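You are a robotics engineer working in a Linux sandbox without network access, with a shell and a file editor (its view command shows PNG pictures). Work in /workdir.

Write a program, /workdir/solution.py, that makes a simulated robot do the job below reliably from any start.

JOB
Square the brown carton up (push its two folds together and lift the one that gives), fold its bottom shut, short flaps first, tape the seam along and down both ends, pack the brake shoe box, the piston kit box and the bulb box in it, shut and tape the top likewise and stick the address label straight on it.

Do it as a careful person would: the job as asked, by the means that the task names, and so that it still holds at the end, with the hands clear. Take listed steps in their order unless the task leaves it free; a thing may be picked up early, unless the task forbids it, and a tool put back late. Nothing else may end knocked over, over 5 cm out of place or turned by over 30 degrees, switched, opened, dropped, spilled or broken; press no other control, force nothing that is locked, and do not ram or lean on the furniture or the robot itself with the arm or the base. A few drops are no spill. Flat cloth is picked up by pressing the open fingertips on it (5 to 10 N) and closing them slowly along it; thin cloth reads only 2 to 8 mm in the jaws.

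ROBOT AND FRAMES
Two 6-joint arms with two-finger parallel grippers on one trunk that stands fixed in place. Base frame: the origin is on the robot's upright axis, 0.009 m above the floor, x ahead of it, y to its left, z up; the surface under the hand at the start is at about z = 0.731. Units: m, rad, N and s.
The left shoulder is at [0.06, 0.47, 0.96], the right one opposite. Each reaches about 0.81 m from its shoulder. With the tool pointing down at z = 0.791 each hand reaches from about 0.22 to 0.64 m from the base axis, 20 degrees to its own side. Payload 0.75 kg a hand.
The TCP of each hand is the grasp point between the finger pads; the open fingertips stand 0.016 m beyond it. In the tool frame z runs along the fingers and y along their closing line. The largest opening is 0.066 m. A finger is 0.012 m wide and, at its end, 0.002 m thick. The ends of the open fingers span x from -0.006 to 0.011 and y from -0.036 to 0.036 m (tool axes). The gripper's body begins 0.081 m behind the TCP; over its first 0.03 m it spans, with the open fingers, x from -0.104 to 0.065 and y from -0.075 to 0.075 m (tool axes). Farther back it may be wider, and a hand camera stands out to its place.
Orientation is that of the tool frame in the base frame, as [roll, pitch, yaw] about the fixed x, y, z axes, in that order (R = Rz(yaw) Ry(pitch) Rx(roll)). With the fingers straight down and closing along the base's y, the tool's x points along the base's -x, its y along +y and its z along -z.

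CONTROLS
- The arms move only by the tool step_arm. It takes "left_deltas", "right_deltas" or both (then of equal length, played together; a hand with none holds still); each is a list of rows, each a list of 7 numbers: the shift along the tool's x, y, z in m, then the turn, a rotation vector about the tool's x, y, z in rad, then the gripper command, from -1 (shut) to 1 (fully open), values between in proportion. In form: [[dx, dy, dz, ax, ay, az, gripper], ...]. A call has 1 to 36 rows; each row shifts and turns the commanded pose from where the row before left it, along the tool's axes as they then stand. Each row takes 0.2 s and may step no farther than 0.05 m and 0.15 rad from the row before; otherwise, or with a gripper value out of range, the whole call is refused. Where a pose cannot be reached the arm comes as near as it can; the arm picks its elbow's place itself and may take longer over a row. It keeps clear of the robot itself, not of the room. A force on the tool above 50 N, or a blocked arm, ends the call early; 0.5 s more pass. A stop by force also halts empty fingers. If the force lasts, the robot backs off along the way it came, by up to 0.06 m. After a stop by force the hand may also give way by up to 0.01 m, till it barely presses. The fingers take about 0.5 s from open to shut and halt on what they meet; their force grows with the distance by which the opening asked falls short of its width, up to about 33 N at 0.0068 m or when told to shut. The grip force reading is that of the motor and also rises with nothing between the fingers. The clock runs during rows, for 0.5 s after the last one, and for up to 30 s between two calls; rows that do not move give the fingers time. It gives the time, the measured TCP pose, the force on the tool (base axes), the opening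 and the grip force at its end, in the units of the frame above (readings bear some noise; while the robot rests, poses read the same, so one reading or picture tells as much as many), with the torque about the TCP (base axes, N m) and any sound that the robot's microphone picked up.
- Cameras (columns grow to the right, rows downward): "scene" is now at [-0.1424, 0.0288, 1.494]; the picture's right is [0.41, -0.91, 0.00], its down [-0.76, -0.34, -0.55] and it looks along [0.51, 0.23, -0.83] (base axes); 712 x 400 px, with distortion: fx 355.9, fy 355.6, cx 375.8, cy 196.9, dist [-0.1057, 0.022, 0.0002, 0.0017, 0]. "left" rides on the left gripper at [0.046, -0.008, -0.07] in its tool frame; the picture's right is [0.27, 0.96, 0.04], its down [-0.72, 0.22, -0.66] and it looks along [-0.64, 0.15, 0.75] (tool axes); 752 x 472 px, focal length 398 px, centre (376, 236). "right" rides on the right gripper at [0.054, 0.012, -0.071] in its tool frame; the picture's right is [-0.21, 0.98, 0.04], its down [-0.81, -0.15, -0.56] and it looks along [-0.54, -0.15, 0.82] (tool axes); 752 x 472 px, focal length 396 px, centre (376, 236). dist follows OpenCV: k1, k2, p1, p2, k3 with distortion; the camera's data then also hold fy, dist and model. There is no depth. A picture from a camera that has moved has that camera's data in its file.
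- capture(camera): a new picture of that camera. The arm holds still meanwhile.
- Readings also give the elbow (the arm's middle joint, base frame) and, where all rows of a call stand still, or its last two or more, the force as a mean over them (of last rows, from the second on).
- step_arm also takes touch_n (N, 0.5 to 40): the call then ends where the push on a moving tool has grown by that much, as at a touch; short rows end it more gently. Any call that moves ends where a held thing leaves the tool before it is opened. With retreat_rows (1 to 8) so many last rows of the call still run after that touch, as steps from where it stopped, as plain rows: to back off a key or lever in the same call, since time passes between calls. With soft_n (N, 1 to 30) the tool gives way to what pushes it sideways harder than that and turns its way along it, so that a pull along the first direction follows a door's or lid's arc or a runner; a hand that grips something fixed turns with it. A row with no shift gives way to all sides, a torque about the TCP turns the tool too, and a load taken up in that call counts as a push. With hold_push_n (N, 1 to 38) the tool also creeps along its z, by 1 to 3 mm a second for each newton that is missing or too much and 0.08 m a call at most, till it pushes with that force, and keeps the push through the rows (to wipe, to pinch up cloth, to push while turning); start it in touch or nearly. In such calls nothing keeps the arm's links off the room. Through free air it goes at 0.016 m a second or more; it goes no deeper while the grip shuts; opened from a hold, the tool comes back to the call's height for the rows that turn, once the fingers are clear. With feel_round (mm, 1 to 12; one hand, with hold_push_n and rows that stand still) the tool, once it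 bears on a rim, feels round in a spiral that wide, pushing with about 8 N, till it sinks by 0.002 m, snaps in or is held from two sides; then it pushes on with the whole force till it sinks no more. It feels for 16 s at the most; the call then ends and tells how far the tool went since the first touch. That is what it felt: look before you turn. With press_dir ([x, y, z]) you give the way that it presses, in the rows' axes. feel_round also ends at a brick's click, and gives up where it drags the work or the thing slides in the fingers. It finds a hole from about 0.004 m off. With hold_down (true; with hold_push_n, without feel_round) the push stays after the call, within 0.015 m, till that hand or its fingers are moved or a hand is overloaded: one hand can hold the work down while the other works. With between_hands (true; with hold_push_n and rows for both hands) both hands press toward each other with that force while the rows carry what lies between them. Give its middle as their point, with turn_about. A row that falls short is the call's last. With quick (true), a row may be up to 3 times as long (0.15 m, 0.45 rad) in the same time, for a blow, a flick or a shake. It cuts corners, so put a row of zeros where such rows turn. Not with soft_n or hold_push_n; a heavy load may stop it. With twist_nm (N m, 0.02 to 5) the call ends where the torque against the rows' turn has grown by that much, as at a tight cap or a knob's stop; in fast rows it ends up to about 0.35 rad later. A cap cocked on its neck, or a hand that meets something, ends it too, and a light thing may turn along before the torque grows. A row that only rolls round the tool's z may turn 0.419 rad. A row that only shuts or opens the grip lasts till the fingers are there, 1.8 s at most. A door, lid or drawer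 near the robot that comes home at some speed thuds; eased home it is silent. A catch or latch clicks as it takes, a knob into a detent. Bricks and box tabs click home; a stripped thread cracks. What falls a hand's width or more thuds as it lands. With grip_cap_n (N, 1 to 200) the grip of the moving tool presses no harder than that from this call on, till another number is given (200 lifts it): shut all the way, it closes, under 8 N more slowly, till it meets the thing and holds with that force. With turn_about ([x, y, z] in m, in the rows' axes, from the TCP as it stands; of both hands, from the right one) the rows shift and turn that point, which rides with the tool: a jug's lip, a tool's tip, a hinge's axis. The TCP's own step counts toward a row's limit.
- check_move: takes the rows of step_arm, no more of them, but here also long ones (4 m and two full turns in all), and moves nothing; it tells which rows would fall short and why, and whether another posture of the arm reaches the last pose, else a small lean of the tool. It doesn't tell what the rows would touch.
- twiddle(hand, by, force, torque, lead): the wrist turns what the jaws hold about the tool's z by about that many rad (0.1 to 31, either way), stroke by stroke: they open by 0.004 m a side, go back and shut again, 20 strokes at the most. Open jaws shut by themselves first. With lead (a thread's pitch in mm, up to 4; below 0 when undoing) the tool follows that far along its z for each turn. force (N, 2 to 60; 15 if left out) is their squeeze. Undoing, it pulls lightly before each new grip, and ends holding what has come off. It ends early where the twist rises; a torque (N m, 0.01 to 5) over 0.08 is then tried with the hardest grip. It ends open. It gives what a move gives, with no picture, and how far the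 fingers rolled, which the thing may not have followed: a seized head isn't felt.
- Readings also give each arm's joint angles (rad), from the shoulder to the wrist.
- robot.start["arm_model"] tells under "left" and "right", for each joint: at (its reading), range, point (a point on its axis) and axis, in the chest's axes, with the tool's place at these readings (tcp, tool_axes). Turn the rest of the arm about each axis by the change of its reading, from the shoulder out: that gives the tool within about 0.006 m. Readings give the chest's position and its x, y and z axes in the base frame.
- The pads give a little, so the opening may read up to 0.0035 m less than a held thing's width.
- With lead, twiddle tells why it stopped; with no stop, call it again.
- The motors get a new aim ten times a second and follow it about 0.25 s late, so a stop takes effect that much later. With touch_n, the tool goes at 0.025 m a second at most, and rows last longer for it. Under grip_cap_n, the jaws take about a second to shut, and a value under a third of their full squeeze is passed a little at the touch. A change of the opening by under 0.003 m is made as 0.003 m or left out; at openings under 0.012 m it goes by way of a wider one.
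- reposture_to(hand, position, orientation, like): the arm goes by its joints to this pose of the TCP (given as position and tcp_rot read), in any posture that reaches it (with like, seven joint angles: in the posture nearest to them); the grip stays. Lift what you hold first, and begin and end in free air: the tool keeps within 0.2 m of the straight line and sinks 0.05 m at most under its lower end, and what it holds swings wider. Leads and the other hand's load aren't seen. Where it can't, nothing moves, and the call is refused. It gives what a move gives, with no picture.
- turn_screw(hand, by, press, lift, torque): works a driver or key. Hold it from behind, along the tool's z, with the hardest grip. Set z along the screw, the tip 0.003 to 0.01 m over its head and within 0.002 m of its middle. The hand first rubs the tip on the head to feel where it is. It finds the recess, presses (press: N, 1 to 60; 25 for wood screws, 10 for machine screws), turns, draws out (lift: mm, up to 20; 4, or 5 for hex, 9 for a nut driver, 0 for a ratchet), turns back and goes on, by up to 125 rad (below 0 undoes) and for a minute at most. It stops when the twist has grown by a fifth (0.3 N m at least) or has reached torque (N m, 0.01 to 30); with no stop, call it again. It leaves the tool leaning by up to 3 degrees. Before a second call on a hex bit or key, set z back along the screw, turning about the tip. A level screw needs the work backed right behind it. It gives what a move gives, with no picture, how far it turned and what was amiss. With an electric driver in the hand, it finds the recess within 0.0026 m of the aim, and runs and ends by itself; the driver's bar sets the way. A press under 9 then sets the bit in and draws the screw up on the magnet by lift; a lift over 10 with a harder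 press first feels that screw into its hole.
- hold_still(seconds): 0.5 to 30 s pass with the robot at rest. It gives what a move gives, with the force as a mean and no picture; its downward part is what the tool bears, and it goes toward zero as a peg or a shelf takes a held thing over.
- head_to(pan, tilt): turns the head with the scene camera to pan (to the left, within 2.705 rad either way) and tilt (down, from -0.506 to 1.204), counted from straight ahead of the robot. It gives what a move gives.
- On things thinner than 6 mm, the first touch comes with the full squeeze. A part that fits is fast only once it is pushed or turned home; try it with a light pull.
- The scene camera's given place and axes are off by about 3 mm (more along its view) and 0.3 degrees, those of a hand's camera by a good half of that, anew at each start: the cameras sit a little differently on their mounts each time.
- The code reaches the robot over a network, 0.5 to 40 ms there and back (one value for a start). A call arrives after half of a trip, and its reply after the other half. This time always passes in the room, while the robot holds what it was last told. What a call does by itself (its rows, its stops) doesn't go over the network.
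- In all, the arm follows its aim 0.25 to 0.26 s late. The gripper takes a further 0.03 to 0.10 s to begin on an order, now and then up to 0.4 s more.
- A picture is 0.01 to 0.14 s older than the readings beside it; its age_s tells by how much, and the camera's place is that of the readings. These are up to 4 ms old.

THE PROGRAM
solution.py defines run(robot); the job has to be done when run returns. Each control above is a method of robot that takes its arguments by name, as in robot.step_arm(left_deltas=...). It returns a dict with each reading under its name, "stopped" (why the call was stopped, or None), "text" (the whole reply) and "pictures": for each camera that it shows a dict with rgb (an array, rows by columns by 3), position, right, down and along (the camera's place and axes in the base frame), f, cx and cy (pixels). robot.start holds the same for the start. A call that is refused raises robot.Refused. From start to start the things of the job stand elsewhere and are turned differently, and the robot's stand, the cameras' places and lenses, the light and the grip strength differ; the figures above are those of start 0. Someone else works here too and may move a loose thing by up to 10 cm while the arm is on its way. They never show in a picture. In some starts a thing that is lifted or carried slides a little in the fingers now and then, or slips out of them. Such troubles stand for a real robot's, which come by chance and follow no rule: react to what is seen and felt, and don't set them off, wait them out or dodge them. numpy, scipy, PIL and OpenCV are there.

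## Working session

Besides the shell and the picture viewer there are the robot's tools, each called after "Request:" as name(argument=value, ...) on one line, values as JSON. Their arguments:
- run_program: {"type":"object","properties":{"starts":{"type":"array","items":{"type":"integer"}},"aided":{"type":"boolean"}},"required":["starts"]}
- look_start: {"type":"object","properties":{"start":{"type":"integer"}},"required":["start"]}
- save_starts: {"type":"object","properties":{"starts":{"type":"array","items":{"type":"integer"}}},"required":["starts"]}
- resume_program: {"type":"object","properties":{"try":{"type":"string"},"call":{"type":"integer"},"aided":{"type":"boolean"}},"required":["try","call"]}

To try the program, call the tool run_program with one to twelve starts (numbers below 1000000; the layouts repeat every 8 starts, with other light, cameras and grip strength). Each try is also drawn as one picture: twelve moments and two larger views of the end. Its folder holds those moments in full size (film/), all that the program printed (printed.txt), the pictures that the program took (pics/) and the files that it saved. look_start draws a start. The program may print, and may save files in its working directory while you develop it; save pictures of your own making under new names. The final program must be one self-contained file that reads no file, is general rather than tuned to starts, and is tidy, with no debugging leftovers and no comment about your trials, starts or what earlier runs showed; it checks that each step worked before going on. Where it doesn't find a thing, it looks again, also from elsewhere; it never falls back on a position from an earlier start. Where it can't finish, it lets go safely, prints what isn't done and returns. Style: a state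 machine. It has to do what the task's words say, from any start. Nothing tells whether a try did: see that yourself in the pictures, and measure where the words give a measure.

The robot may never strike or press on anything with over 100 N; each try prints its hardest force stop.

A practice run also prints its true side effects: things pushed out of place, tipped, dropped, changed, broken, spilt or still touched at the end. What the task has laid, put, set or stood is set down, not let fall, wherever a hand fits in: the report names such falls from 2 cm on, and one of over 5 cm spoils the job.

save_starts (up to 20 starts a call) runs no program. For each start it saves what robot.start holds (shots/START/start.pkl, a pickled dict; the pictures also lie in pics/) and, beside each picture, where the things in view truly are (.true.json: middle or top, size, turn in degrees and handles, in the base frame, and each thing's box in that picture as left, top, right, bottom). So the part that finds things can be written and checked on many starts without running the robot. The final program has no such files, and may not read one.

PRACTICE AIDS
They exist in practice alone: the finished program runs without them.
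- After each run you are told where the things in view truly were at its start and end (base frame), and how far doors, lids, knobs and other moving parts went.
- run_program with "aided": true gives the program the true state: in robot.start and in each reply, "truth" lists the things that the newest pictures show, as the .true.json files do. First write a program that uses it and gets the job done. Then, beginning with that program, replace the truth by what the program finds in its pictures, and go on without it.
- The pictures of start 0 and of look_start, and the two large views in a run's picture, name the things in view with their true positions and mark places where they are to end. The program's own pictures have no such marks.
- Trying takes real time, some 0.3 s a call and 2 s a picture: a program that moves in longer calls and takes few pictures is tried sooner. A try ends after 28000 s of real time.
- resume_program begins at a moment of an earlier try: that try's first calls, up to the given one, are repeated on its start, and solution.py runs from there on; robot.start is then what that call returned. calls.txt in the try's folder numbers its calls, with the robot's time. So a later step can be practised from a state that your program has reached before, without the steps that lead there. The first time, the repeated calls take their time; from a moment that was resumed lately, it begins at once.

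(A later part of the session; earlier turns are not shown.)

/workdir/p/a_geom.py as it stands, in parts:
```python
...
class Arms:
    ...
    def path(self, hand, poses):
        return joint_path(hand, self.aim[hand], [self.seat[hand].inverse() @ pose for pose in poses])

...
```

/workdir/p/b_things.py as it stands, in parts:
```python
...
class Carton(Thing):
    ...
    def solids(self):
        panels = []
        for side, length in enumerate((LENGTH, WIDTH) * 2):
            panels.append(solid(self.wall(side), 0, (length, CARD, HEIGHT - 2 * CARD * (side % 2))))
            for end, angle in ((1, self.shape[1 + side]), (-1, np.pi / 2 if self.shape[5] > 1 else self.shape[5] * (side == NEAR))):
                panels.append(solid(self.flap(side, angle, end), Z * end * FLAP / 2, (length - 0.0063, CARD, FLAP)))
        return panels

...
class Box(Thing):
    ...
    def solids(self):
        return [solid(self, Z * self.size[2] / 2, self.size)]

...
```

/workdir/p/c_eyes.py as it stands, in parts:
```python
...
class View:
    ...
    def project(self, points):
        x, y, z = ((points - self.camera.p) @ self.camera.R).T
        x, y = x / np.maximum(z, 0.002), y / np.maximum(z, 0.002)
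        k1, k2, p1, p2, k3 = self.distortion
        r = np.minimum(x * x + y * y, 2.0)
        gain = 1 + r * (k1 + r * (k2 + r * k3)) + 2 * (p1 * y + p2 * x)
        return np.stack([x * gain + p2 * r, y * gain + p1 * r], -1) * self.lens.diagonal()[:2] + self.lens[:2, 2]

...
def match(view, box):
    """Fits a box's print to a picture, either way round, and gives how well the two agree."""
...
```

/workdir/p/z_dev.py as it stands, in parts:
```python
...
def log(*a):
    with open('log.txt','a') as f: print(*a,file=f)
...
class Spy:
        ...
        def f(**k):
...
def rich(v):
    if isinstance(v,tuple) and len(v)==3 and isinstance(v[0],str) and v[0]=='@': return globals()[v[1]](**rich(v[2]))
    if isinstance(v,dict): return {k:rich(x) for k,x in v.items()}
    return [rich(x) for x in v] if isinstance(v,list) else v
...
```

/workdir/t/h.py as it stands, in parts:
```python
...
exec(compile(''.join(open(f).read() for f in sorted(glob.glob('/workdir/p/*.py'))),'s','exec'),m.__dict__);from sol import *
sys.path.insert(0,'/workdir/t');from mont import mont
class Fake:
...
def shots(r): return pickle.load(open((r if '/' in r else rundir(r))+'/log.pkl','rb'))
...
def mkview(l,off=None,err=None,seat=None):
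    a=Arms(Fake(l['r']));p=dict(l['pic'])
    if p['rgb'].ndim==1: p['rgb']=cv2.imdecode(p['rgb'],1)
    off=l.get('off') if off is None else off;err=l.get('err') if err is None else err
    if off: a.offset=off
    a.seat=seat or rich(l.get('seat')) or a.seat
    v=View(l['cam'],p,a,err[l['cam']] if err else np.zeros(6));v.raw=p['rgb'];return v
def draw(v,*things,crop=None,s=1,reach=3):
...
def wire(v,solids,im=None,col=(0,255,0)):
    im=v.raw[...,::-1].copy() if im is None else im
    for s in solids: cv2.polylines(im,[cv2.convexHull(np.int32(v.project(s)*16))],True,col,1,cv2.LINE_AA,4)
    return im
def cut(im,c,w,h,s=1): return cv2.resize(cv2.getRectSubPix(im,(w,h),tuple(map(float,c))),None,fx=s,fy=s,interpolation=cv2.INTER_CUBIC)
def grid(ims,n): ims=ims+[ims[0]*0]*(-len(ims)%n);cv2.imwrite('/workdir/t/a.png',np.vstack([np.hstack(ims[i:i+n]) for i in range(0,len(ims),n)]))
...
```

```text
truly, at the end (base frame, m): brown carton middle [0.488, -0.076, 0.785], turned -59.0 degrees; address label middle [0.42, -0.117, 0.838], turned -149.0 degrees; brown carton right top flap middle [0.459, -0.18, 0.832], turned to 90.0 degrees (shut 90.0, open 0.0); brown carton back top flap middle [0.389, -0.137, 0.836], turned to 90.2 degrees (shut 90.0, open 0.0); brown carton back wall middle [0.356, -0.156, 0.785], turned to 90.7 degrees (shut 90.0, open 0.0); brown carton right wall middle [0.479, -0.212, 0.785], turned to 89.3 degrees (shut 90.0, open 0.0); brown carton front top flap middle [0.455, -0.096, 0.836], turned to 90.3 degrees (shut 90.0, open 0.0); red tape gun middle [0.407, -0.507, 0.762], turned -113.0 degrees; brown carton left top flap middle [0.385, -0.053, 0.832], turned to 90.0 degrees (shut 90.0, open 0.0)
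truly, parts that move: brown carton back bottom flap turns from 90 (shut) to 0 (open) degrees: 0 at the start, 0 to 90.3 on the way, 90 at the end; brown carton back wall turns from 90 (shut) to 0 (open) degrees: 178 at the start, 45 to 178 on the way, 90.7 at the end; brown carton front bottom flap turns from 90 (shut) to 0 (open) degrees: 0 at the start, 0 to 90.3 on the way, 90 at the end; brown carton left bottom flap turns from 90 (shut) to 0 (open) degrees: 0 at the start, 0 to 129.1 on the way, 89.8 at the end; brown carton left wall turns from 90 (shut) to 0 (open) degrees: 2 at the start, 2 to 135 on the way, 89.3 at the end; brown carton back top flap turns from 90 (shut) to 0 (open) degrees: 0 at the start, -2 to 90.3 on the way, 90.2 at the end; brown carton front top flap turns from 90 (shut) to 0 (open) degrees: 0 at the start, -1.1 to 90.3 on the way, 90.3 at the end; brown carton left top flap turns from 90 (shut) to 0 (open) degrees: 0 at the start, 0 to 121.1 on the way, 90 at the end
pick_box: stopped in row 8 (left hand): the held thing left the tool; the commanded pose is now the measured one
pick_box: the bulb box has moved

start 80: the program ran to its end; ended at 1422 s after 699 calls; force stops 0; side effects: none; picture: runs/164_start80/film.png
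truly, at the start (base frame, m): brown carton middle [0.451, -0.077, 0.733], turned -102.0 degrees; brake shoe box middle [0.369, 0.165, 0.751], turned -101.0 degrees; brown carton inside top [0.407, -0.068, 0.81], turned -102.0 degrees; piston kit box middle [0.481, 0.194, 0.752], turned -119.0 degrees; bulb box middle [0.538, 0.12, 0.749], turned -104.0 degrees; address label middle [0.648, 0.126, 0.806], turned -102.0 degrees; brown carton front bottom flap middle [0.364, -0.059, 0.733], turned to 0.0 degrees (shut 90.0, open 0.0); brown carton left wall middle [0.459, -0.043, 0.74], turned to 2.0 degrees (shut 90.0, open 0.0); brown carton left bottom flap middle [0.375, -0.025, 0.74], turned to 0.0 degrees (shut 90.0, open 0.0); brown carton back wall middle [0.42, -0.224, 0.742], turned to 178.0 degrees (shut 90.0, open 0.0); brown carton back bottom flap middle [0.333, -0.205, 0.742], turned to 0.0 degrees (shut 90.0, open 0.0); brown carton front top flap middle [0.538, -0.096, 0.733], turned to 0.0 degrees (shut 90.0, open 0.0); brown carton left top flap middle [0.542, -0.061, 0.74], turned to 0.0 degrees (shut 90.0, open 0.0); brown carton back top flap middle [0.506, -0.243, 0.742], turned to 0.0 degrees (shut 90.0, open 0.0); label feeder middle [0.674, 0.12, 0.769], turned -102.0 degrees; carton leaflet middle [0.722, -0.213, 0.864], turned -102.0 degrees
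truly, at the end (base frame, m): address label middle [0.42, -0.118, 0.836], turned -146.0 degrees; brown carton back top flap middle [0.391, -0.14, 0.834], turned to 90.2 degrees (shut 90.0, open 0.0); brown carton right top flap middle [0.463, -0.18, 0.83], turned to 90.0 degrees (shut 90.0, open 0.0); brown carton back wall middle [0.359, -0.161, 0.783], turned to 90.4 degrees (shut 90.0, open 0.0); red tape gun middle [0.408, -0.458, 0.76], turned -70.0 degrees; brown carton right wall middle [0.484, -0.212, 0.783], turned to 89.6 degrees (shut 90.0, open 0.0); brown carton front top flap middle [0.454, -0.097, 0.834], turned to 90.3 degrees (shut 90.0, open 0.0); brown carton left top flap middle [0.382, -0.057, 0.83], turned to 90.0 degrees (shut 90.0, open 0.0)
truly, parts that move: brown carton front bottom flap turns from 90 (shut) to 0 (open) degrees: 0 at the start, 0 to 90.3 on the way, 90 at the end; brown carton left wall turns from 90 (shut) to 0 (open) degrees: 2 at the start, 2 to 135 on the way, 89.6 at the end; brown carton left bottom flap turns from 90 (shut) to 0 (open) degrees: 0 at the start, 0 to 129.1 on the way, 89.8 at the end; brown carton back wall turns from 90 (shut) to 0 (open) degrees: 178 at the start, 45 to 178 on the way, 90.4 at the end; brown carton back bottom flap turns from 90 (shut) to 0 (open) degrees: 0 at the start, 0 to 90.3 on the way, 90 at the end; brown carton front top flap turns from 90 (shut) to 0 (open) degrees: 0 at the start, -1.3 to 90.3 on the way, 90.3 at the end; brown carton left top flap turns from 90 (shut) to 0 (open) degrees: 0 at the start, 0 to 121.8 on the way, 90 at the end; brown carton back top flap turns from 90 (shut) to 0 (open) degrees: 0 at the start, -1.9 to 90.3 on the way, 90.2 at the end
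check_tape: the tape does not run along the whole seam and down both ends

start 81: the program ran to its end; ended at 1220 s after 588 calls; force stops 0; side effects: none; picture: runs/164_start81/film.png
truly, at the start (base frame, m): brake shoe box middle [0.297, 0.317, 0.769], turned -70.0 degrees; brown carton inside top [0.302, 0.033, 0.827], turned -64.0 degrees; piston kit box middle [0.38, 0.297, 0.77], turned -79.0 degrees; bulb box middle [0.448, 0.305, 0.767], turned -91.0 degrees; address label middle [0.546, 0.308, 0.824], turned -106.0 degrees; brown carton left wall middle [0.326, 0.084, 0.757], turned to 2.0 degrees (shut 90.0, open 0.0); brown carton back wall middle [0.408, -0.082, 0.759], turned to 178.0 degrees (shut 90.0, open 0.0); brown carton front bottom flap middle [0.262, 0.014, 0.75], turned to 0.0 degrees (shut 90.0, open 0.0); brown carton left bottom flap middle [0.25, 0.047, 0.757], turned to 0.0 degrees (shut 90.0, open 0.0); brown carton back bottom flap middle [0.328, -0.121, 0.759], turned to 0.0 degrees (shut 90.0, open 0.0); brown carton front top flap middle [0.422, 0.092, 0.75], turned to 0.0 degrees (shut 90.0, open 0.0); brown carton left top flap middle [0.403, 0.122, 0.757], turned to 0.0 degrees (shut 90.0, open 0.0); brown carton back top flap middle [0.488, -0.042, 0.759], turned to 0.0 degrees (shut 90.0, open 0.0); carton leaflet middle [0.689, -0.02, 0.881], turned -89.0 degrees; label feeder middle [0.571, 0.301, 0.786], turned -106.0 degrees; red tape gun middle [0.474, -0.348, 0.777], turned 41.0 degrees
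truly, at the end (base frame, m): address label middle [0.422, -0.093, 0.853], turned -145.0 degrees; brown carton right top flap middle [0.462, -0.152, 0.848], turned to 90.0 degrees (shut 90.0, open 0.0); brown carton back top flap middle [0.388, -0.115, 0.851], turned to 90.3 degrees (shut 90.0, open 0.0); red tape gun middle [0.476, -0.354, 0.777], turned 41.0 degrees; brown carton back wall middle [0.357, -0.136, 0.801], turned to 90.6 degrees (shut 90.0, open 0.0); brown carton right wall middle [0.484, -0.184, 0.801], turned to 89.4 degrees (shut 90.0, open 0.0); brown carton front top flap middle [0.451, -0.069, 0.851], turned to 90.3 degrees (shut 90.0, open 0.0); brown carton left top flap middle [0.378, -0.031, 0.848], turned to 90.0 degrees (shut 90.0, open 0.0); label feeder middle [0.571, 0.301, 0.786], turned -106.0 degrees
truly, parts that move: brown carton left wall turns from 90 (shut) to 0 (open) degrees: 2 at the start, 2 to 135 on the way, 89.4 at the end; brown carton back wall turns from 90 (shut) to 0 (open) degrees: 178 at the start, 45 to 178 on the way, 90.6 at the end; brown carton front bottom flap turns from 90 (shut) to 0 (open) degrees: 0 at the start, 0 to 90.3 on the way, 90 at the end; brown carton left bottom flap turns from 90 (shut) to 0 (open) degrees: 0 at the start, 0 to 127.9 on the way, 89.8 at the end; brown carton back bottom flap turns from 90 (shut) to 0 (open) degrees: 0 at the start, 0 to 90.3 on the way, 90 at the end; brown carton front top flap turns from 90 (shut) to 0 (open) degrees: 0 at the start, -1 to 90.3 on the way, 90.3 at the end; brown carton left top flap turns from 90 (shut) to 0 (open) degrees: 0 at the start, 0 to 121 on the way, 90 at the end; brown carton back top flap turns from 90 (shut) to 0 (open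) degrees: 0 at the start, -2.2 to 90.3 on the way, 90.3 at the end

start 82: the program ran to its end; ended at 1532 s after 756 calls; force stops 0; side effects: none; picture: runs/164_start82/film.png
truly, at the start (base frame, m): brown carton middle [0.442, -0.044, 0.735], turned -92.0 degrees; brake shoe box middle [0.481, 0.22, 0.755], turned -77.0 degrees; brown carton inside top [0.398, -0.042, 0.812], turned -92.0 degrees; piston kit box middle [0.571, 0.183, 0.756], turned -102.0 degrees; bulb box middle [0.65, 0.227, 0.753], turned -93.0 degrees; address label middle [0.742, 0.218, 0.809], turned -97.0 degrees; brown carton front bottom flap middle [0.353, -0.04, 0.735], turned to 0.0 degrees (shut 90.0, open 0.0); brown carton back bottom flap middle [0.347, -0.19, 0.744], turned to 0.0 degrees (shut 90.0, open 0.0); brown carton left bottom flap middle [0.359, -0.005, 0.742], turned to 0.0 degrees (shut 90.0, open 0.0); brown carton back wall middle [0.436, -0.194, 0.744], turned to 178.0 degrees (shut 90.0, open 0.0); brown carton left wall middle [0.444, -0.009, 0.742], turned to 2.0 degrees (shut 90.0, open 0.0); brown carton front top flap middle [0.531, -0.048, 0.735], turned to 0.0 degrees (shut 90.0, open 0.0); brown carton left top flap middle [0.529, -0.012, 0.742], turned to 0.0 degrees (shut 90.0, open 0.0); brown carton back top flap middle [0.525, -0.197, 0.744], turned to 0.0 degrees (shut 90.0, open 0.0); label feeder middle [0.767, 0.215, 0.771], turned -97.0 degrees
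truly, at the end (base frame, m): address label middle [0.422, -0.108, 0.838], turned -150.0 degrees; brown carton right top flap middle [0.459, -0.171, 0.833], turned to 90.0 degrees (shut 90.0, open 0.0); brown carton back top flap middle [0.39, -0.128, 0.836], turned to 90.3 degrees (shut 90.0, open 0.0); brown carton back wall middle [0.356, -0.147, 0.786], turned to 91.2 degrees (shut 90.0, open 0.0); brown carton right wall middle [0.478, -0.204, 0.786], turned to 88.8 degrees (shut 90.0, open 0.0); brown carton front top flap middle [0.455, -0.086, 0.836], turned to 90.3 degrees (shut 90.0, open 0.0); brown carton left top flap middle [0.386, -0.043, 0.833], turned to 90.0 degrees (shut 90.0, open 0.0); red tape gun middle [0.529, -0.425, 0.762], turned -30.0 degrees
truly, parts that move: brown carton front bottom flap turns from 90 (shut) to 0 (open) degrees: 0 at the start, 0 to 90.3 on the way, 90 at the end; brown carton back bottom flap turns from 90 (shut) to 0 (open) degrees: 0 at the start, 0 to 90.3 on the way, 90 at the end; brown carton left bottom flap turns from 90 (shut) to 0 (open) degrees: 0 at the start, -0.2 to 127.9 on the way, 89.8 at the end; brown carton back wall turns from 90 (shut) to 0 (open) degrees: 178 at the start, 45 to 178 on the way, 91.2 at the end; brown carton left wall turns from 90 (shut) to 0 (open) degrees: 2 at the start, 2 to 135 on the way, 88.8 at the end; brown carton front top flap turns from 90 (shut) to 0 (open) degrees: 0 at the start, -0.7 to 90.3 on the way, 90.3 at the end; brown carton left top flap turns from 90 (shut) to 0 (open) degrees: 0 at the start, 0 to 121.8 on the way, 90 at the end; brown carton back top flap turns from 90 (shut) to 0 (open) degrees: 0 at the start, -2.8 to 90.3 on the way, 90.3 at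 the end
check_tape: the tape does not run along the whole seam and down both ends
check_gun: the tape gun does not lie in its place

start 83: the program ran to its end; ended at 1191 s after 587 calls; force stops 0; side effects: none; picture: runs/164_start83/film.png
truly, at the start (base frame, m): brown carton middle [0.428, 0.043, 0.735], turned -87.0 degrees; brake shoe box middle [0.302, 0.265, 0.755], turned -77.0 degrees; brown carton inside top [0.383, 0.041, 0.811], turned -87.0 degrees; piston kit box middle [0.388, 0.317, 0.757], turned -77.0 degrees; bulb box middle [0.465, 0.276, 0.753], turned -92.0 degrees; address label middle [0.573, 0.283, 0.808], turned -82.0 degrees; brown carton front bottom flap middle [0.339, 0.038, 0.735], turned to 0.0 degrees (shut 90.0, open 0.0); brown carton left bottom flap middle [0.341, 0.074, 0.741], turned to 0.0 degrees (shut 90.0, open 0.0); brown carton back bottom flap middle [0.348, -0.111, 0.744], turned to 0.0 degrees (shut 90.0, open 0.0); brown carton left wall middle [0.426, 0.078, 0.741], turned to 2.0 degrees (shut 90.0, open 0.0); label feeder middle [0.598, 0.287, 0.77], turned -82.0 degrees; brown carton back wall middle [0.436, -0.106, 0.744], turned to 178.0 degrees (shut 90.0, open 0.0); brown carton left top flap middle [0.511, 0.083, 0.741], turned to 0.0 degrees (shut 90.0, open 0.0); brown carton front top flap middle [0.517, 0.048, 0.735], turned to 0.0 degrees (shut 90.0, open 0.0); brown carton back top flap middle [0.525, -0.101, 0.744], turned to 0.0 degrees (shut 90.0, open 0.0); carton leaflet middle [0.701, -0.019, 0.866], turned -90.0 degrees
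truly, at the end (base frame, m): brown carton middle [0.475, -0.064, 0.785], turned -57.0 degrees; address label middle [0.409, -0.107, 0.838], turned -147.0 degrees; brown carton right top flap middle [0.451, -0.169, 0.832], turned to 90.0 degrees (shut 90.0, open 0.0); brown carton back top flap middle [0.379, -0.128, 0.836], turned to 90.3 degrees (shut 90.0, open 0.0); brown carton back wall middle [0.347, -0.149, 0.785], turned to 90.5 degrees (shut 90.0, open 0.0); brown carton right wall middle [0.472, -0.201, 0.785], turned to 89.5 degrees (shut 90.0, open 0.0); brown carton front top flap middle [0.443, -0.085, 0.836], turned to 90.3 degrees (shut 90.0, open 0.0); red tape gun middle [0.506, -0.35, 0.762], turned -6.0 degrees; brown carton left top flap middle [0.371, -0.044, 0.832], turned to 90.0 degrees (shut 90.0, open 0.0)
truly, parts that move: brown carton front bottom flap turns from 90 (shut) to 0 (open) degrees: 0 at the start, 0 to 90.3 on the way, 90 at the end; brown carton left bottom flap turns from 90 (shut) to 0 (open) degrees: 0 at the start, 0 to 131.8 on the way, 89.9 at the end; brown carton back bottom flap turns from 90 (shut) to 0 (open) degrees: 0 at the start, 0 to 90.3 on the way, 90 at the end; brown carton left wall turns from 90 (shut) to 0 (open) degrees: 2 at the start, 2 to 135 on the way, 89.5 at the end; brown carton back wall turns from 90 (shut) to 0 (open) degrees: 178 at the start, 45 to 178 on the way, 90.5 at the end; brown carton left top flap turns from 90 (shut) to 0 (open) degrees: 0 at the start, 0 to 121.8 on the way, 90 at the end; brown carton front top flap turns from 90 (shut) to 0 (open) degrees: 0 at the start, -1.1 to 90.3 on the way, 90.3 at the end; brown carton back top flap turns from 90 (shut) to 0 (open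) degrees: 0 at the start, -1.5 to 90.3 on the way, 90.3 at the end

start 84: the program ran to its end; ended at 1223 s after 614 calls; force stops 0; side effects: none; picture: runs/164_start84/film.png
truly, at the start (base frame, m): brown carton middle [0.413, -0.099, 0.747], turned -83.0 degrees; brake shoe box middle [0.404, 0.141, 0.767], turned -93.0 degrees; brown carton inside top [0.369, -0.105, 0.824], turned -83.0 degrees; piston kit box middle [0.57, 0.072, 0.769], turned 48.0 degrees; bulb box middle [0.506, 0.171, 0.765], turned 95.0 degrees; address label middle [0.685, 0.166, 0.82], turned -104.0 degrees; brown carton front bottom flap middle [0.325, -0.11, 0.747], turned to 0.0 degrees (shut 90.0, open 0.0); brown carton left bottom flap middle [0.324, -0.075, 0.754], turned to 0.0 degrees (shut 90.0, open 0.0); brown carton back bottom flap middle [0.344, -0.259, 0.756], turned to 0.0 degrees (shut 90.0, open 0.0); brown carton left wall middle [0.408, -0.064, 0.754], turned to 2.0 degrees (shut 90.0, open 0.0); brown carton back wall middle [0.432, -0.248, 0.756], turned to 178.0 degrees (shut 90.0, open 0.0); brown carton left top flap middle [0.493, -0.054, 0.754], turned to 0.0 degrees (shut 90.0, open 0.0); brown carton front top flap middle [0.501, -0.088, 0.747], turned to 0.0 degrees (shut 90.0, open 0.0); brown carton back top flap middle [0.52, -0.237, 0.756], turned to 0.0 degrees (shut 90.0, open 0.0); red tape gun middle [0.387, -0.441, 0.774], turned -45.0 degrees; label feeder middle [0.711, 0.159, 0.783], turned -104.0 degrees
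truly, at the end (base frame, m): address label middle [0.416, -0.118, 0.85], turned -149.0 degrees; brown carton right top flap middle [0.453, -0.178, 0.844], turned to 90.0 degrees (shut 90.0, open 0.0); brown carton back top flap middle [0.382, -0.135, 0.848], turned to 90.3 degrees (shut 90.0, open 0.0); red tape gun middle [0.384, -0.441, 0.774], turned -45.0 degrees; brown carton back wall middle [0.349, -0.154, 0.798], turned to 90.1 degrees (shut 90.0, open 0.0); brown carton right wall middle [0.472, -0.211, 0.798], turned to 89.9 degrees (shut 90.0, open 0.0); brown carton front top flap middle [0.448, -0.095, 0.848], turned to 90.3 degrees (shut 90.0, open 0.0); brown carton left top flap middle [0.377, -0.052, 0.844], turned to 90.0 degrees (shut 90.0, open 0.0)
truly, parts that move: brown carton front bottom flap turns from 90 (shut) to 0 (open) degrees: 0 at the start, 0 to 90.3 on the way, 90 at the end; brown carton left bottom flap turns from 90 (shut) to 0 (open) degrees: 0 at the start, 0 to 129.4 on the way, 89.8 at the end; brown carton back bottom flap turns from 90 (shut) to 0 (open) degrees: 0 at the start, -1.5 to 90.3 on the way, 90 at the end; brown carton left wall turns from 90 (shut) to 0 (open) degrees: 2 at the start, 2 to 135 on the way, 89.9 at the end; brown carton back wall turns from 90 (shut) to 0 (open) degrees: 178 at the start, 45 to 178 on the way, 90.1 at the end; brown carton left top flap turns from 90 (shut) to 0 (open) degrees: 0 at the start, -0.1 to 121.3 on the way, 90 at the end; brown carton front top flap turns from 90 (shut) to 0 (open) degrees: 0 at the start, -1.4 to 90.3 on the way, 90.3 at the end; brown carton back top flap turns from 90 (shut) to 0 (open) degrees: 0 at the start, -2.4 to 90.3 on the way, 90.3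 at the end
pick_box: the brake shoe box has moved

start 85: the program ran to its end; ended at 1302 s after 666 calls; force stops 0; side effects: none; picture: runs/164_start85/film.png
truly, at the start (base frame, m): brown carton middle [0.446, -0.056, 0.748], turned -101.0 degrees; brake shoe box middle [0.664, 0.099, 0.766], turned 97.0 degrees; brown carton inside top [0.402, -0.047, 0.825], turned -101.0 degrees; piston kit box middle [0.432, 0.139, 0.768], turned 97.0 degrees; bulb box middle [0.569, 0.195, 0.764], turned -89.0 degrees; address label middle [0.741, 0.217, 0.822], turned -128.0 degrees; brown carton back bottom flap middle [0.329, -0.185, 0.757], turned to 0.0 degrees (shut 90.0, open 0.0); brown carton back wall middle [0.416, -0.203, 0.757], turned to 178.0 degrees (shut 90.0, open 0.0); brown carton front bottom flap middle [0.359, -0.038, 0.748], turned to 0.0 degrees (shut 90.0, open 0.0); brown carton left bottom flap middle [0.369, -0.005, 0.755], turned to 0.0 degrees (shut 90.0, open 0.0); brown carton left wall middle [0.453, -0.022, 0.755], turned to 2.0 degrees (shut 90.0, open 0.0); brown carton back top flap middle [0.503, -0.22, 0.757], turned to 0.0 degrees (shut 90.0, open 0.0); brown carton front top flap middle [0.533, -0.074, 0.748], turned to 0.0 degrees (shut 90.0, open 0.0); brown carton left top flap middle [0.536, -0.038, 0.755], turned to 0.0 degrees (shut 90.0, open 0.0); red tape gun middle [0.481, -0.432, 0.776], turned 28.0 degrees; label feeder middle [0.762, 0.202, 0.784], turned -128.0 degrees
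truly, at the end (base frame, m): address label middle [0.741, 0.217, 0.822], turned -128.0 degrees; brown carton back top flap middle [0.393, -0.128, 0.849], turned to 90.2 degrees (shut 90.0, open 0.0); brown carton right top flap middle [0.465, -0.165, 0.846], turned to 90.0 degrees (shut 90.0, open 0.0); brown carton back wall middle [0.362, -0.149, 0.799], turned to 91.4 degrees (shut 90.0, open 0.0); brown carton right wall middle [0.487, -0.196, 0.799], turned to 88.6 degrees (shut 90.0, open 0.0); red tape gun middle [0.477, -0.44, 0.776], turned 27.0 degrees; brown carton front top flap middle [0.454, -0.081, 0.849], turned to 90.3 degrees (shut 90.0, open 0.0); brown carton left top flap middle [0.382, -0.043, 0.846], turned to 90.0 degrees (shut 90.0, open 0.0)
truly, parts that move: brown carton back bottom flap turns from 90 (shut) to 0 (open) degrees: 0 at the start, -1.1 to 90.3 on the way, 90 at the end; brown carton back wall turns from 90 (shut) to 0 (open) degrees: 178 at the start, 45 to 178 on the way, 91.4 at the end; brown carton front bottom flap turns from 90 (shut) to 0 (open) degrees: 0 at the start, -0.2 to 90.3 on the way, 90 at the end; brown carton left bottom flap turns from 90 (shut) to 0 (open) degrees: 0 at the start, 0 to 132.9 on the way, 89.8 at the end; brown carton left wall turns from 90 (shut) to 0 (open) degrees: 2 at the start, 2 to 135 on the way, 88.6 at the end; brown carton back top flap turns from 90 (shut) to 0 (open) degrees: 0 at the start, -2.6 to 90.3 on the way, 90.2 at the end; brown carton front top flap turns from 90 (shut) to 0 (open) degrees: 0 at the start, -1.4 to 90.3 on the way, 90.3 at the end; brown carton left top flap turns from 90 (shut) to 0 (open) degrees: 0 at the start, 0 to 121.6 on the way, 90 at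 the end
fetch_box: stopped in row 6 (left hand): the held thing left the tool; the commanded pose is now the measured one
take_label: the label is not to be seen as it should stand
take_label: the label is not to be seen as it should stand
take_label: the label is not to be seen as it should stand
take_label: the label is not to be seen as it should stand
take_label: the label is not to be seen as it should stand
Not done: stick the label on

start 86: the program ran to its end; ended at 1222 s after 593 calls; force stops 0; side effects: none; picture: runs/164_start86/film.png
truly, at the start (base frame, m): brown carton middle [0.451, -0.105, 0.737], turned -105.0 degrees; brake shoe box middle [0.476, 0.147, 0.758], turned 62.0 degrees; brown carton inside top [0.408, -0.094, 0.814], turned -105.0 degrees; piston kit box middle [0.391, 0.169, 0.759], turned 65.0 degrees; bulb box middle [0.555, 0.093, 0.756], turned -115.0 degrees; address label middle [0.657, 0.089, 0.81], turned -105.0 degrees; brown carton back wall middle [0.413, -0.25, 0.746], turned to 178.0 degrees (shut 90.0, open 0.0); brown carton back bottom flap middle [0.327, -0.227, 0.746], turned to 0.0 degrees (shut 90.0, open 0.0); brown carton back top flap middle [0.499, -0.272, 0.746], turned to 0.0 degrees (shut 90.0, open 0.0); brown carton front bottom flap middle [0.365, -0.082, 0.737], turned to 0.0 degrees (shut 90.0, open 0.0); brown carton left wall middle [0.46, -0.071, 0.744], turned to 2.0 degrees (shut 90.0, open 0.0); brown carton left bottom flap middle [0.378, -0.049, 0.744], turned to 0.0 degrees (shut 90.0, open 0.0); brown carton front top flap middle [0.537, -0.127, 0.737], turned to 0.0 degrees (shut 90.0, open 0.0); brown carton left top flap middle [0.542, -0.092, 0.744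], turned to 0.0 degrees (shut 90.0, open 0.0); red tape gun middle [0.411, -0.477, 0.764], turned -29.0 degrees; carton leaflet middle [0.716, -0.252, 0.868], turned -105.0 degrees
truly, at the end (base frame, m): brown carton middle [0.482, -0.077, 0.788], turned -60.0 degrees; address label middle [0.415, -0.115, 0.84], turned -151.0 degrees; brown carton right top flap middle [0.451, -0.179, 0.834], turned to 90.0 degrees (shut 90.0, open 0.0); brown carton back top flap middle [0.382, -0.135, 0.838], turned to 90.3 degrees (shut 90.0, open 0.0); brown carton back wall middle [0.349, -0.154, 0.788], turned to 90.6 degrees (shut 90.0, open 0.0); brown carton right wall middle [0.47, -0.212, 0.788], turned to 89.4 degrees (shut 90.0, open 0.0); red tape gun middle [0.407, -0.479, 0.764], turned -31.0 degrees; brown carton front top flap middle [0.449, -0.095, 0.838], turned to 90.3 degrees (shut 90.0, open 0.0); brown carton left top flap middle [0.379, -0.051, 0.834], turned to 90.0 degrees (shut 90.0, open 0.0)
truly, parts that move: brown carton back wall turns from 90 (shut) to 0 (open) degrees: 178 at the start, 45 to 178 on the way, 90.6 at the end; brown carton back bottom flap turns from 90 (shut) to 0 (open) degrees: 0 at the start, 0 to 90.3 on the way, 90 at the end; brown carton back top flap turns from 90 (shut) to 0 (open) degrees: 0 at the start, -2.5 to 90.3 on the way, 90.3 at the end; brown carton front bottom flap turns from 90 (shut) to 0 (open) degrees: 0 at the start, 0 to 90.3 on the way, 90 at the end; brown carton left wall turns from 90 (shut) to 0 (open) degrees: 2 at the start, 2 to 135 on the way, 89.4 at the end; brown carton left bottom flap turns from 90 (shut) to 0 (open) degrees: 0 at the start, 0 to 128.6 on the way, 89.8 at the end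; brown carton front top flap turns from 90 (shut) to 0 (open) degrees: 0 at the start, -1.1 to 90.3 on the way, 90.3 at the end; brown carton left top flap turns from 90 (shut) to 0 (open) degrees: 0 at the start, 0 to 121.3 on the way, 90 at the end

start 87: the program ran to its end; ended at 1187 s after 593 calls; force stops 0; side effects: none; picture: runs/164_start87/film.png
truly, at the start (base frame, m): brown carton middle [0.45, -0.102, 0.735], turned -104.0 degrees; brake shoe box middle [0.383, 0.111, 0.753], turned -89.0 degrees; brown carton inside top [0.406, -0.091, 0.812], turned -104.0 degrees; piston kit box middle [0.535, 0.115, 0.755], turned 61.0 degrees; bulb box middle [0.459, 0.134, 0.751], turned 67.0 degrees; address label middle [0.654, 0.095, 0.808], turned -104.0 degrees; brown carton back bottom flap middle [0.327, -0.225, 0.744], turned to 0.0 degrees (shut 90.0, open 0.0); brown carton back wall middle [0.413, -0.247, 0.744], turned to 178.0 degrees (shut 90.0, open 0.0); brown carton front bottom flap middle [0.363, -0.08, 0.735], turned to 0.0 degrees (shut 90.0, open 0.0); brown carton left bottom flap middle [0.376, -0.047, 0.742], turned to 0.0 degrees (shut 90.0, open 0.0); brown carton left wall middle [0.458, -0.067, 0.742], turned to 2.0 degrees (shut 90.0, open 0.0); brown carton back top flap middle [0.499, -0.269, 0.744], turned to 0.0 degrees (shut 90.0, open 0.0); brown carton front top flap middle [0.536, -0.123, 0.735], turned to 0.0 degrees (shut 90.0, open 0.0); brown carton left top flap middle [0.54, -0.088, 0.742], turned to 0.0 degrees (shut 90.0, open 0.0); carton leaflet middle [0.716, -0.246, 0.866], turned -104.0 degrees; red tape gun middle [0.411, -0.495, 0.762], turned -112.0 degrees
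truly, at the end (base frame, m): address label middle [0.421, -0.117, 0.838], turned -149.0 degrees; brown carton right top flap middle [0.462, -0.182, 0.832], turned to 90.0 degrees (shut 90.0, open 0.0); brown carton back top flap middle [0.391, -0.138, 0.836], turned to 90.3 degrees (shut 90.0, open 0.0); brown carton back wall middle [0.358, -0.158, 0.785], turned to 90.4 degrees (shut 90.0, open 0.0); brown carton right wall middle [0.481, -0.215, 0.785], turned to 89.6 degrees (shut 90.0, open 0.0); brown carton front top flap middle [0.457, -0.098, 0.836], turned to 90.3 degrees (shut 90.0, open 0.0); red tape gun middle [0.416, -0.506, 0.762], turned -116.0 degrees; brown carton left top flap middle [0.387, -0.055, 0.832], turned to 90.0 degrees (shut 90.0, open 0.0)
truly, parts that move: brown carton back bottom flap turns from 90 (shut) to 0 (open) degrees: 0 at the start, 0 to 90.3 on the way, 90 at the end; brown carton back wall turns from 90 (shut) to 0 (open) degrees: 178 at the start, 45 to 178 on the way, 90.4 at the end; brown carton front bottom flap turns from 90 (shut) to 0 (open) degrees: 0 at the start, 0 to 90.3 on the way, 90 at the end; brown carton left bottom flap turns from 90 (shut) to 0 (open) degrees: 0 at the start, 0 to 128.4 on the way, 89.8 at the end; brown carton left wall turns from 90 (shut) to 0 (open) degrees: 2 at the start, 2 to 135 on the way, 89.6 at the end; brown carton back top flap turns from 90 (shut) to 0 (open) degrees: 0 at the start, -2.7 to 90.3 on the way, 90.3 at the end; brown carton front top flap turns from 90 (shut) to 0 (open) degrees: 0 at the start, -1.6 to 90.3 on the way, 90.3 at the end; brown carton left top flap turns from 90 (shut) to 0 (open) degrees: 0 at the start, 0 to 122 on the way, 90 at the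 end
```

```bash
cd /workdir; grep -n "look label" runs/164_start85/log.txt | cut -c1-130; sed -n '/def take_label/,/^def run/p' p/d_job.py; sed -n '/    def tint/,/    def paleness/p;/    def edges/,/    def misfit/p' p/c_eyes.py; for s in 80 82; do grep -E "^  roll|^  tape|TROUBLE" runs/164_start$s/log.txt | grep -B4 TROUBLE | cut -c1-620; done
```

```text
7:  [22] look label(744,219,822,-38) by(111,16,-38) 0 1.00 | sq2 bro(446,-56,748)-101/0
269:  [127] look label(744,219,822,-38) by(0,0,0) 0 1.00 | sq89 tb90 tf90 tl90 tr90 bro(486,-59,799)-55/90
270:  [128] look label(737,228,822,-38) by(-7,9,0) 0 0.50 l(639,258,930) lag(0,-1,0) F(-14,5,-2) w66 | sq89 tb90 tf90 tl90 tr90 br
275:  [130] look label(744,219,822,-38) by(0,0,0) 0 1.00 | sq89 tb90 tf90 tl90 tr90 bro(486,-59,799)-55/90
276:  [131] look label(737,228,822,-38) by(-7,9,0) 0 0.49 l(639,257,929) lag(1,0,1) F(-15,6,-2) w66 | sq89 tb90 tf90 tl90 tr90 bro
281:  [133] look label(744,219,822,-38) by(0,0,0) 0 1.00 | sq89 tb90 tf90 tl90 tr90 bro(486,-59,799)-55/90
282:  [134] look label(737,228,822,-38) by(-7,9,0) 0 0.49 l(640,257,930) lag(-1,0,0) F(-14,6,-2) w66 | sq89 tb90 tf90 tl90 tr90 br
287:  [136] look label(744,219,822,-38) by(0,0,0) 0 1.00 | sq89 tb90 tf90 tl90 tr90 bro(486,-59,799)-55/90
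288:  [137] look label(737,228,822,-38) by(-7,9,0) 0 0.49 l(640,257,929) lag(-1,0,1) F(-15,5,-1) w66 | sq89 tb90 tf90 tl90 tr90 br
293:  [139] look label(744,219,822,-38) by(0,0,0) 0 1.00 | sq89 tb90 tf90 tl90 tr90 bro(486,-59,799)-55/90
294:  [140] look label(737,228,822,-38) by(-7,9,0) 0 0.50 l(639,259,929) lag(0,-2,1) F(-14,5,-1) w66 | sq89 tb90 tf90 tl90 tr90 br
    def take_label(self):
        arms, carton = self.arms, self.look()
        self.label = label = self.inspect('left', self.eyes.follow(self.label, masks=carton.solids()))
        free_end, (along, across, _) = label.at(0.014 - LABEL_LENGTH / 2, 0, 0), label.R.T
        grips = [fingertips(free_end, turn(Z, skew) @ axes(dipped(along, 18), across * way), 0.02, x=0)
                 for skew in rad([0, -12, -24]) for way in (1, -1)]
        grip = max(grips, key=lambda grip: min(0.01, *(room('left', grip.back(back), carton.blocks()) for back in (0, 0.06, 0.12))))
        arms.swing(left=[grip.back(0.06).moved(Z * 0.1), grip])
        arms.line(left=grip.back(0.04))
        note('before', 'left')  #D
        arms.line(0.006, left=grip)
        arms.jaws('left', 0)
        self.taken_at = grip = replace(grip, gap=0)
        arms.line(0.006, left=grip.back(0.085).moved(Z * 0.025))
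        arms.line(0.01, left=grip.back(0.135).moved(Z * 0.1))
        note('pulled', 'left')  #D
        return 'lay_label'

    def lay_label(self):
        """Sets the drooping end on the lid, brings the pinched end down in an arc and pins the label to free the finger from its glue."""
        arms, lid = self.arms, self.look().lid()
        u, R = lid.R[:, 0], lid.R @ turn(Y, rad(4)) @ self.label.R.T @ self.taken_at.R

        def left(angle_deg, gap=0.0):
            return fingertips(lid.at(LABEL_LENGTH / 2 - 0.1 * cos(rad(angle_deg)), 0, 0.005 + 0.1 * sin(rad(angle_deg))), R, gap, x=0)

        arms.swing(left=left(35).moved(Z * 0.04))
        self.eyes.confirm(self.carton)
        arms.line(0.01, left=left(35).moved(Z * 0.01))
        require(label_hangs(self.eyes.view(), lid), 'the label is not in the jaws')
        arms.sweep(lambda s: {'left': left(35 * (1 - s))}, 15)
        arms.swing(right=[on_label(lid, 0.03, 0.1), on_label(lid, -0.05)])
        arms.line(right=on_label(lid, 0.03, 0.012))
        arms.line(0.005, right=arms.pressing('right', on_label(lid, 0.03), -Z * 14), rest=2)
        arms.jaws('left', 0.008)
        arms.line(0.003, left=left(0, 0.008).moved(-u * 0.03 + Z * 0.004))
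        arms.line(left=left(0, 0.008).moved(-u * 0.08 + Z * 0.08))
        arms.line(0.01, right=on_label(lid, 0.03, 0.1))
        arms.swing(**PARK)
        return 'rub_label'

    def rub_label(self):
        arms, lid = self.arms, self.look().lid()
        arms.swing(right=[on_label(lid, 0.03, 0.1), on_label(lid, -0.05)])
        for along in np.linspace(0.047, -0.047, 6):
            arms.line(right=on_label(lid, along, 0.014))
            arms.line(0.006, right=arms.pressing('right', on_label(lid, along), -Z * 10), rest=2)
            arms.line(0.01, right=on_label(lid, along, 0.016))
        arms.line(right=on_label(lid, -0.047, 0.1))
        arms.swing(**PARK)
        return 'check_label'

    def check_label(self):
        require(self.label_lies(0.04, 8), 'the label does not lie straight on the lid')
        return 'done'

    def find_label(self):
        """After a trouble in laying it: the label is still on its feeder, on the lid or on the fingers."""
        if refine(self.eyes.view(), self.label)[1] > 0.8:
            self.taken_at = None
            return 'take_label'
        return 'rub_label' if self.label_lies(0.06, 15) else 'lay_label'


def run(robot):
    def tint(self, thing):
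        """How much of a thing's colour each pixel has, measured against the light around it, with its print filled in."""
        if thing.name not in self.tints:
            tint = np.float32(self.rgb @ thing.colour) / (cv2.blur(self.rgb.sum(2), (thing.surround, thing.surround)) + 30)
            span = 1 + 2 * int(thing.print_size * self.lens[0, 0] / norm(thing.p - self.camera.p) / 2)
            self.tints[thing.name] = cv2.morphologyEx(tint, cv2.MORPH_CLOSE, cv2.getStructuringElement(cv2.MORPH_ELLIPSE, (span, span)))
        return self.tints[thing.name]

    def paleness(self, points, colour='b'):
    def edges(self, thing, reach):
        """Pairs spots on a thing's outline with the pixels within reach at which its colour ends."""
        solids = thing.solids()
        weights, normals = self.outline(solids)
        pixels, steps = self.project(weights @ np.vstack(solids)), np.arange(-reach - 3, reach + 3.1, 0.5)
        lines = pixels[:, None] + normals[:, None] * steps[:, None]
        drop = -gaussian_filter1d(sample(self.tint(thing), lines, order=1, mode='nearest'), 2, order=1, mode='nearest')
        hidden = maximum_filter1d(sample(self.blind, lines, order=0, cval=1), 9) > 0
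        peak = (drop >= maximum_filter1d(drop, 3)) & (drop > 0.005) & ~hidden & (np.abs(steps) <= reach)
        merit = peak * (np.minimum(drop, 0.016) + 0.2 * drop) * (1 - 0.4 * (steps / reach) ** 2)
        rows = np.flatnonzero(peak.any(1))
        best = merit[rows].argmax(1)
        before, top, after = (drop[rows, best + i] for i in (-1, 0, 1))
        out = steps[best] + 0.25 * (before - after) / (before - 2 * top + after - 1e-9)
        return Edges(self, weights[rows], normals[rows], pixels[rows] + normals[rows] * out[:, None], len(pixels))


@dataclass
class Edges:
    view: View
    weights: np.ndarray
    normals: np.ndarray
    pixels: np.ndarray
    sought: int

    def misfit(self, corners):
  roll 146,-41>0,1,-2 126,-43>-5,0,-2 126,-40>-6,2,-2r 126,-18>-8,3,-6!srsr 124,13>-5,6,-10!r 124,22>-3,8,-11! 130,32>-2,8,0 103,32>-2,8,-1 101,12>-1,9,-2r 88,20>-1,9,-2 86,12>1,11,-2r 70,12>5,11,-3 50,12>5,11,-3r 0,12>4,10,-3rr -60,12>6,11,-3rr -95,12>5,11,-4r -108,12>4,11,-3r -108,14>-3,10,-5 -144,12>5,15,-6 -144,0>5,18,-3 -126,-2>11,21,-2 -126,-3>16,19,-2! -126,0>18,20,-1! -144,-7>6,17,-1! -126,15>16,22,-2! -126,13>18,19,-4!r -126,7>18,21,0! -126,-13>21,19,1! -126,-26>22,16,1! -126,-26>21,16,-1!
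  tape 83,83,83,83,83,83,83,83,83,83,84,83,84,83,83,83,82,82,83,82,82,82,82,82,82,82,82,82,82,82,82,82,82,83,82,83
  tape 82,82,98,99,99
  tape 88,87,88,87,87
  [112] TROUBLE the tape does not run along the whole seam and down both ends l(330,350,1122) lag(0,0,-2) F(0,-1,-4) w66 r(330,-349,1119) lag(0,-1,1) F(1,0,-7) w66 |
  roll 146,-41>-1,6,-3 126,-43>0,8,2r 126,-40>0,8,-1 126,-26>-1,8,-8r 126,-12>-1,8,-7 126,-3>-1,9,-6r 130,32>0,10,-1 103,32>0,12,0 101,12>1,12,0r 88,20>0,11,0 86,12>-1,9,1r 70,12>4,11,0 50,12>4,11,0r 0,12>5,12,1rr -60,12>5,12,1rr -95,12>5,12,0r -108,12>5,13,0r -108,14>-1,11,-2 -144,12>2,11,-4 -144,-7>1,15,-1 -126,-9>5,17,-3 -126,-11>4,17,-2 -126,-24>5,14,1 -144,-14>2,14,1 -126,-16>5,16,-2 -126,-18>5,16,-2 -126,-24>5,15,-2 -144,-1>2,15,-1 -126,-3>5,17,-3 -126,-5>5,14,-4 -126,-24>6,14,0 -126,-37>7,13,2 -126,-50>6,13,0srsr -126,-50>3,14,2rs
  tape 81,81,81,81,81,81,82,82,81,81,81,81,81,81,81,81,81,81,81,81,81,81,81,81,81,81,81,81,82,81,82,82,82,82,82,82
  tape 100,100,99,99,100
  tape 83,82,83,83,82
  [119] TROUBLE the tape does not run along the whole seam and down both ends l(331,349,1120) lag(-1,1,0) F(0,-1,-6) w66 r(328,-349,1119) lag(2,-1,1) F(0,0,-6) w66 |
  roll 146,-41>1,9,0 126,-43>-7,8,0 126,-40>-8,9,-3r 126,-26>-8,9,-6r 126,-12>-8,10,-6 126,-3>-7,10,-7r 130,32>-6,12,0 103,32>-3,8,0 101,12>-2,10,-5r 88,20>-2,12,-6 86,12>-2,10,-5r 70,12>-2,10,-6r 50,12>1,12,-5 0,12>2,11,-6rr -60,12>4,10,-6rr -95,12>3,13,-5r -106,12>4,13,-6r -108,14>-3,11,-7 -144,12>5,11,-8 -144,-7>5,16,-4 -126,-9>7,17,-4r -126,-11>8,16,-3 -126,-24>8,16,2r -126,-37>9,14,2 -126,-50>10,13,2r -126,-50>5,14,0srs
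  [133] TROUBLE the tape gun does not lie in its place |
```

```bash
cd /workdir && cat > t/sh.py <<'E'
import sys,glob,re,collections
S=collections.defaultdict(list)
for run in sys.argv[1:]:
  for d in sorted(glob.glob(f'/workdir/runs/{run}_*')):
    try: L=open(d+'/log.txt').read().split('\n')
    except: continue
    seen={}
    for l in L:
        if l.startswith('=='): st=l.split()[2]
        m=re.match(r'  \[(\d+)\] look (\w+) ?\(.*?\) by\((-?\d+),(-?\d+).*?\) \S+ (-?\d\.\d\d)',l)
        if m and (st=='survey' or abs(int(m.group(3)))+abs(int(m.group(4)))<25):
            k=(m.group(2) if m.group(2) in('tape','label','carto') else 'box',st if m.group(2)!='carto' else '','confirm' in l)
            seen[k]=min(seen.get(k,(9,)),(float(m.group(5)),d.split('start')[-1]+':'+m.group(1)))
    for k,v in seen.items(): S[k].append(v)
for k in sorted(S): v=sorted(S[k]);print(*k,len(v),'med',v[len(v)//2][0],*[f'{a:.2f}@{b}' for a,b in v[:6]])
E
python3 t/sh.py 144 149 154 164
```

```text
box pick_box False 42 med 0.95 0.90@86:58 0.91@126:65 0.91@70:57 0.91@78:58 0.92@110:57 0.92@75:74
box pick_box True 42 med 0.81 0.67@70:61 0.69@78:72 0.71@110:71 0.71@126:79 0.73@86:71 0.77@104:121
box survey False 42 med 0.95 0.85@67:22 0.86@112:20 0.86@64:20 0.86@70:19 0.87@78:19 0.88@110:19
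carto  False 42 med 0.77 0.65@116:35 0.67@81:39 0.68@51:39 0.72@52:37 0.72@83:39 0.73@73:39
carto  True 42 med 0.83 0.74@75:69 0.75@78:27 0.76@71:27 0.78@69:29 0.78@70:27 0.80@86:27
label survey False 42 med 1.0 1.00@101:22 1.00@101:22 1.00@104:22 1.00@106:22 1.00@110:20 1.00@112:22
label take_label False 41 med 0.98 0.49@85:131 0.75@52:118 0.79@52:123 0.79@52:152 0.94@81:119 0.97@101:118
tape check_gun False 12 med 0.95 0.80@78:111 0.80@80:47 0.80@83:112 0.83@86:47 0.91@87:111 0.93@79:125
tape fetch_gun True 1 med 0.91 0.91@82:135
tape survey False 42 med 0.97 0.79@78:16 0.81@126:16 0.82@110:16 0.82@67:20 0.84@70:16 0.85@83:20
tape take_gun False 42 med 0.94 0.65@67:41 0.70@115:41 0.76@51:41 0.77@75:44 0.78@83:41 0.79@78:37
tape take_gun True 42 med 0.87 0.63@52:103 0.64@75:55 0.68@104:158 0.68@112:100 0.69@106:108 0.70@101:103
```

```bash
cd /workdir && cat > /tmp/x.py <<'E'
import sys;sys.path.insert(0,'/workdir/t')
from h import *
ims=[]
for r,i in(('164_start85',128),('154_start52',118),('164_start77',-1)):
    L=shots(r);l=L[i] if i>0 else [l for l in L if l['tag']=='look label' and l['cam']=='left'][0];v=mkview(l);f=rich(l['found']);g=rich(l['guess']);im=wire(v,g.solids(),draw(v,f),(255,0,0));ims.append(cut(im,v.project(f.p),420,340))
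grid(ims,3)
E
python3 /tmp/x.py; grep -h "look label" runs/1[456]?_start*/log.txt | grep " l(" | awk '{printf "%s ", $4}'
```

```text
by(3,0,-1) by(3,2,0) by(1,1,-1) by(1,3,-1) by(-3,5,0) by(-1,4,0) by(3,2,-1) by(1,3,0) by(2,1,-1) by(5,1,-1) by(2,0,-1) by(0,3,0) by(0,1,0) by(3,1,-1) by(1,3,0) by(2,1,-1) by(3,2,-1) by(0,2,0) by(-6,4,-1) by(-4,6,0) by(1,2,0) by(1,2,0) by(-5,4,-1) by(5,0,0) by(0,1,-1) by(-1,1,0) by(3,0,0) by(-6,4,-1) by(0,0,0) by(-2,5,0) by(3,-1,0) by(7,-1,-1) by(3,1,-1) by(1,1,0) by(1,2,0) by(2,3,0) by(2,0,-1) by(1,1,0) by(5,-2,-1) by(3,1,-1) by(6,-2,-1) by(2,2,-1) by(-1,3,0) by(2,2,-1) by(0,5,-1) by(-7,9,0) by(-7,9,0) by(-7,9,0) by(-7,9,0) by(-7,9,0) by(2,-1,-1) by(5,-1,0) 
```

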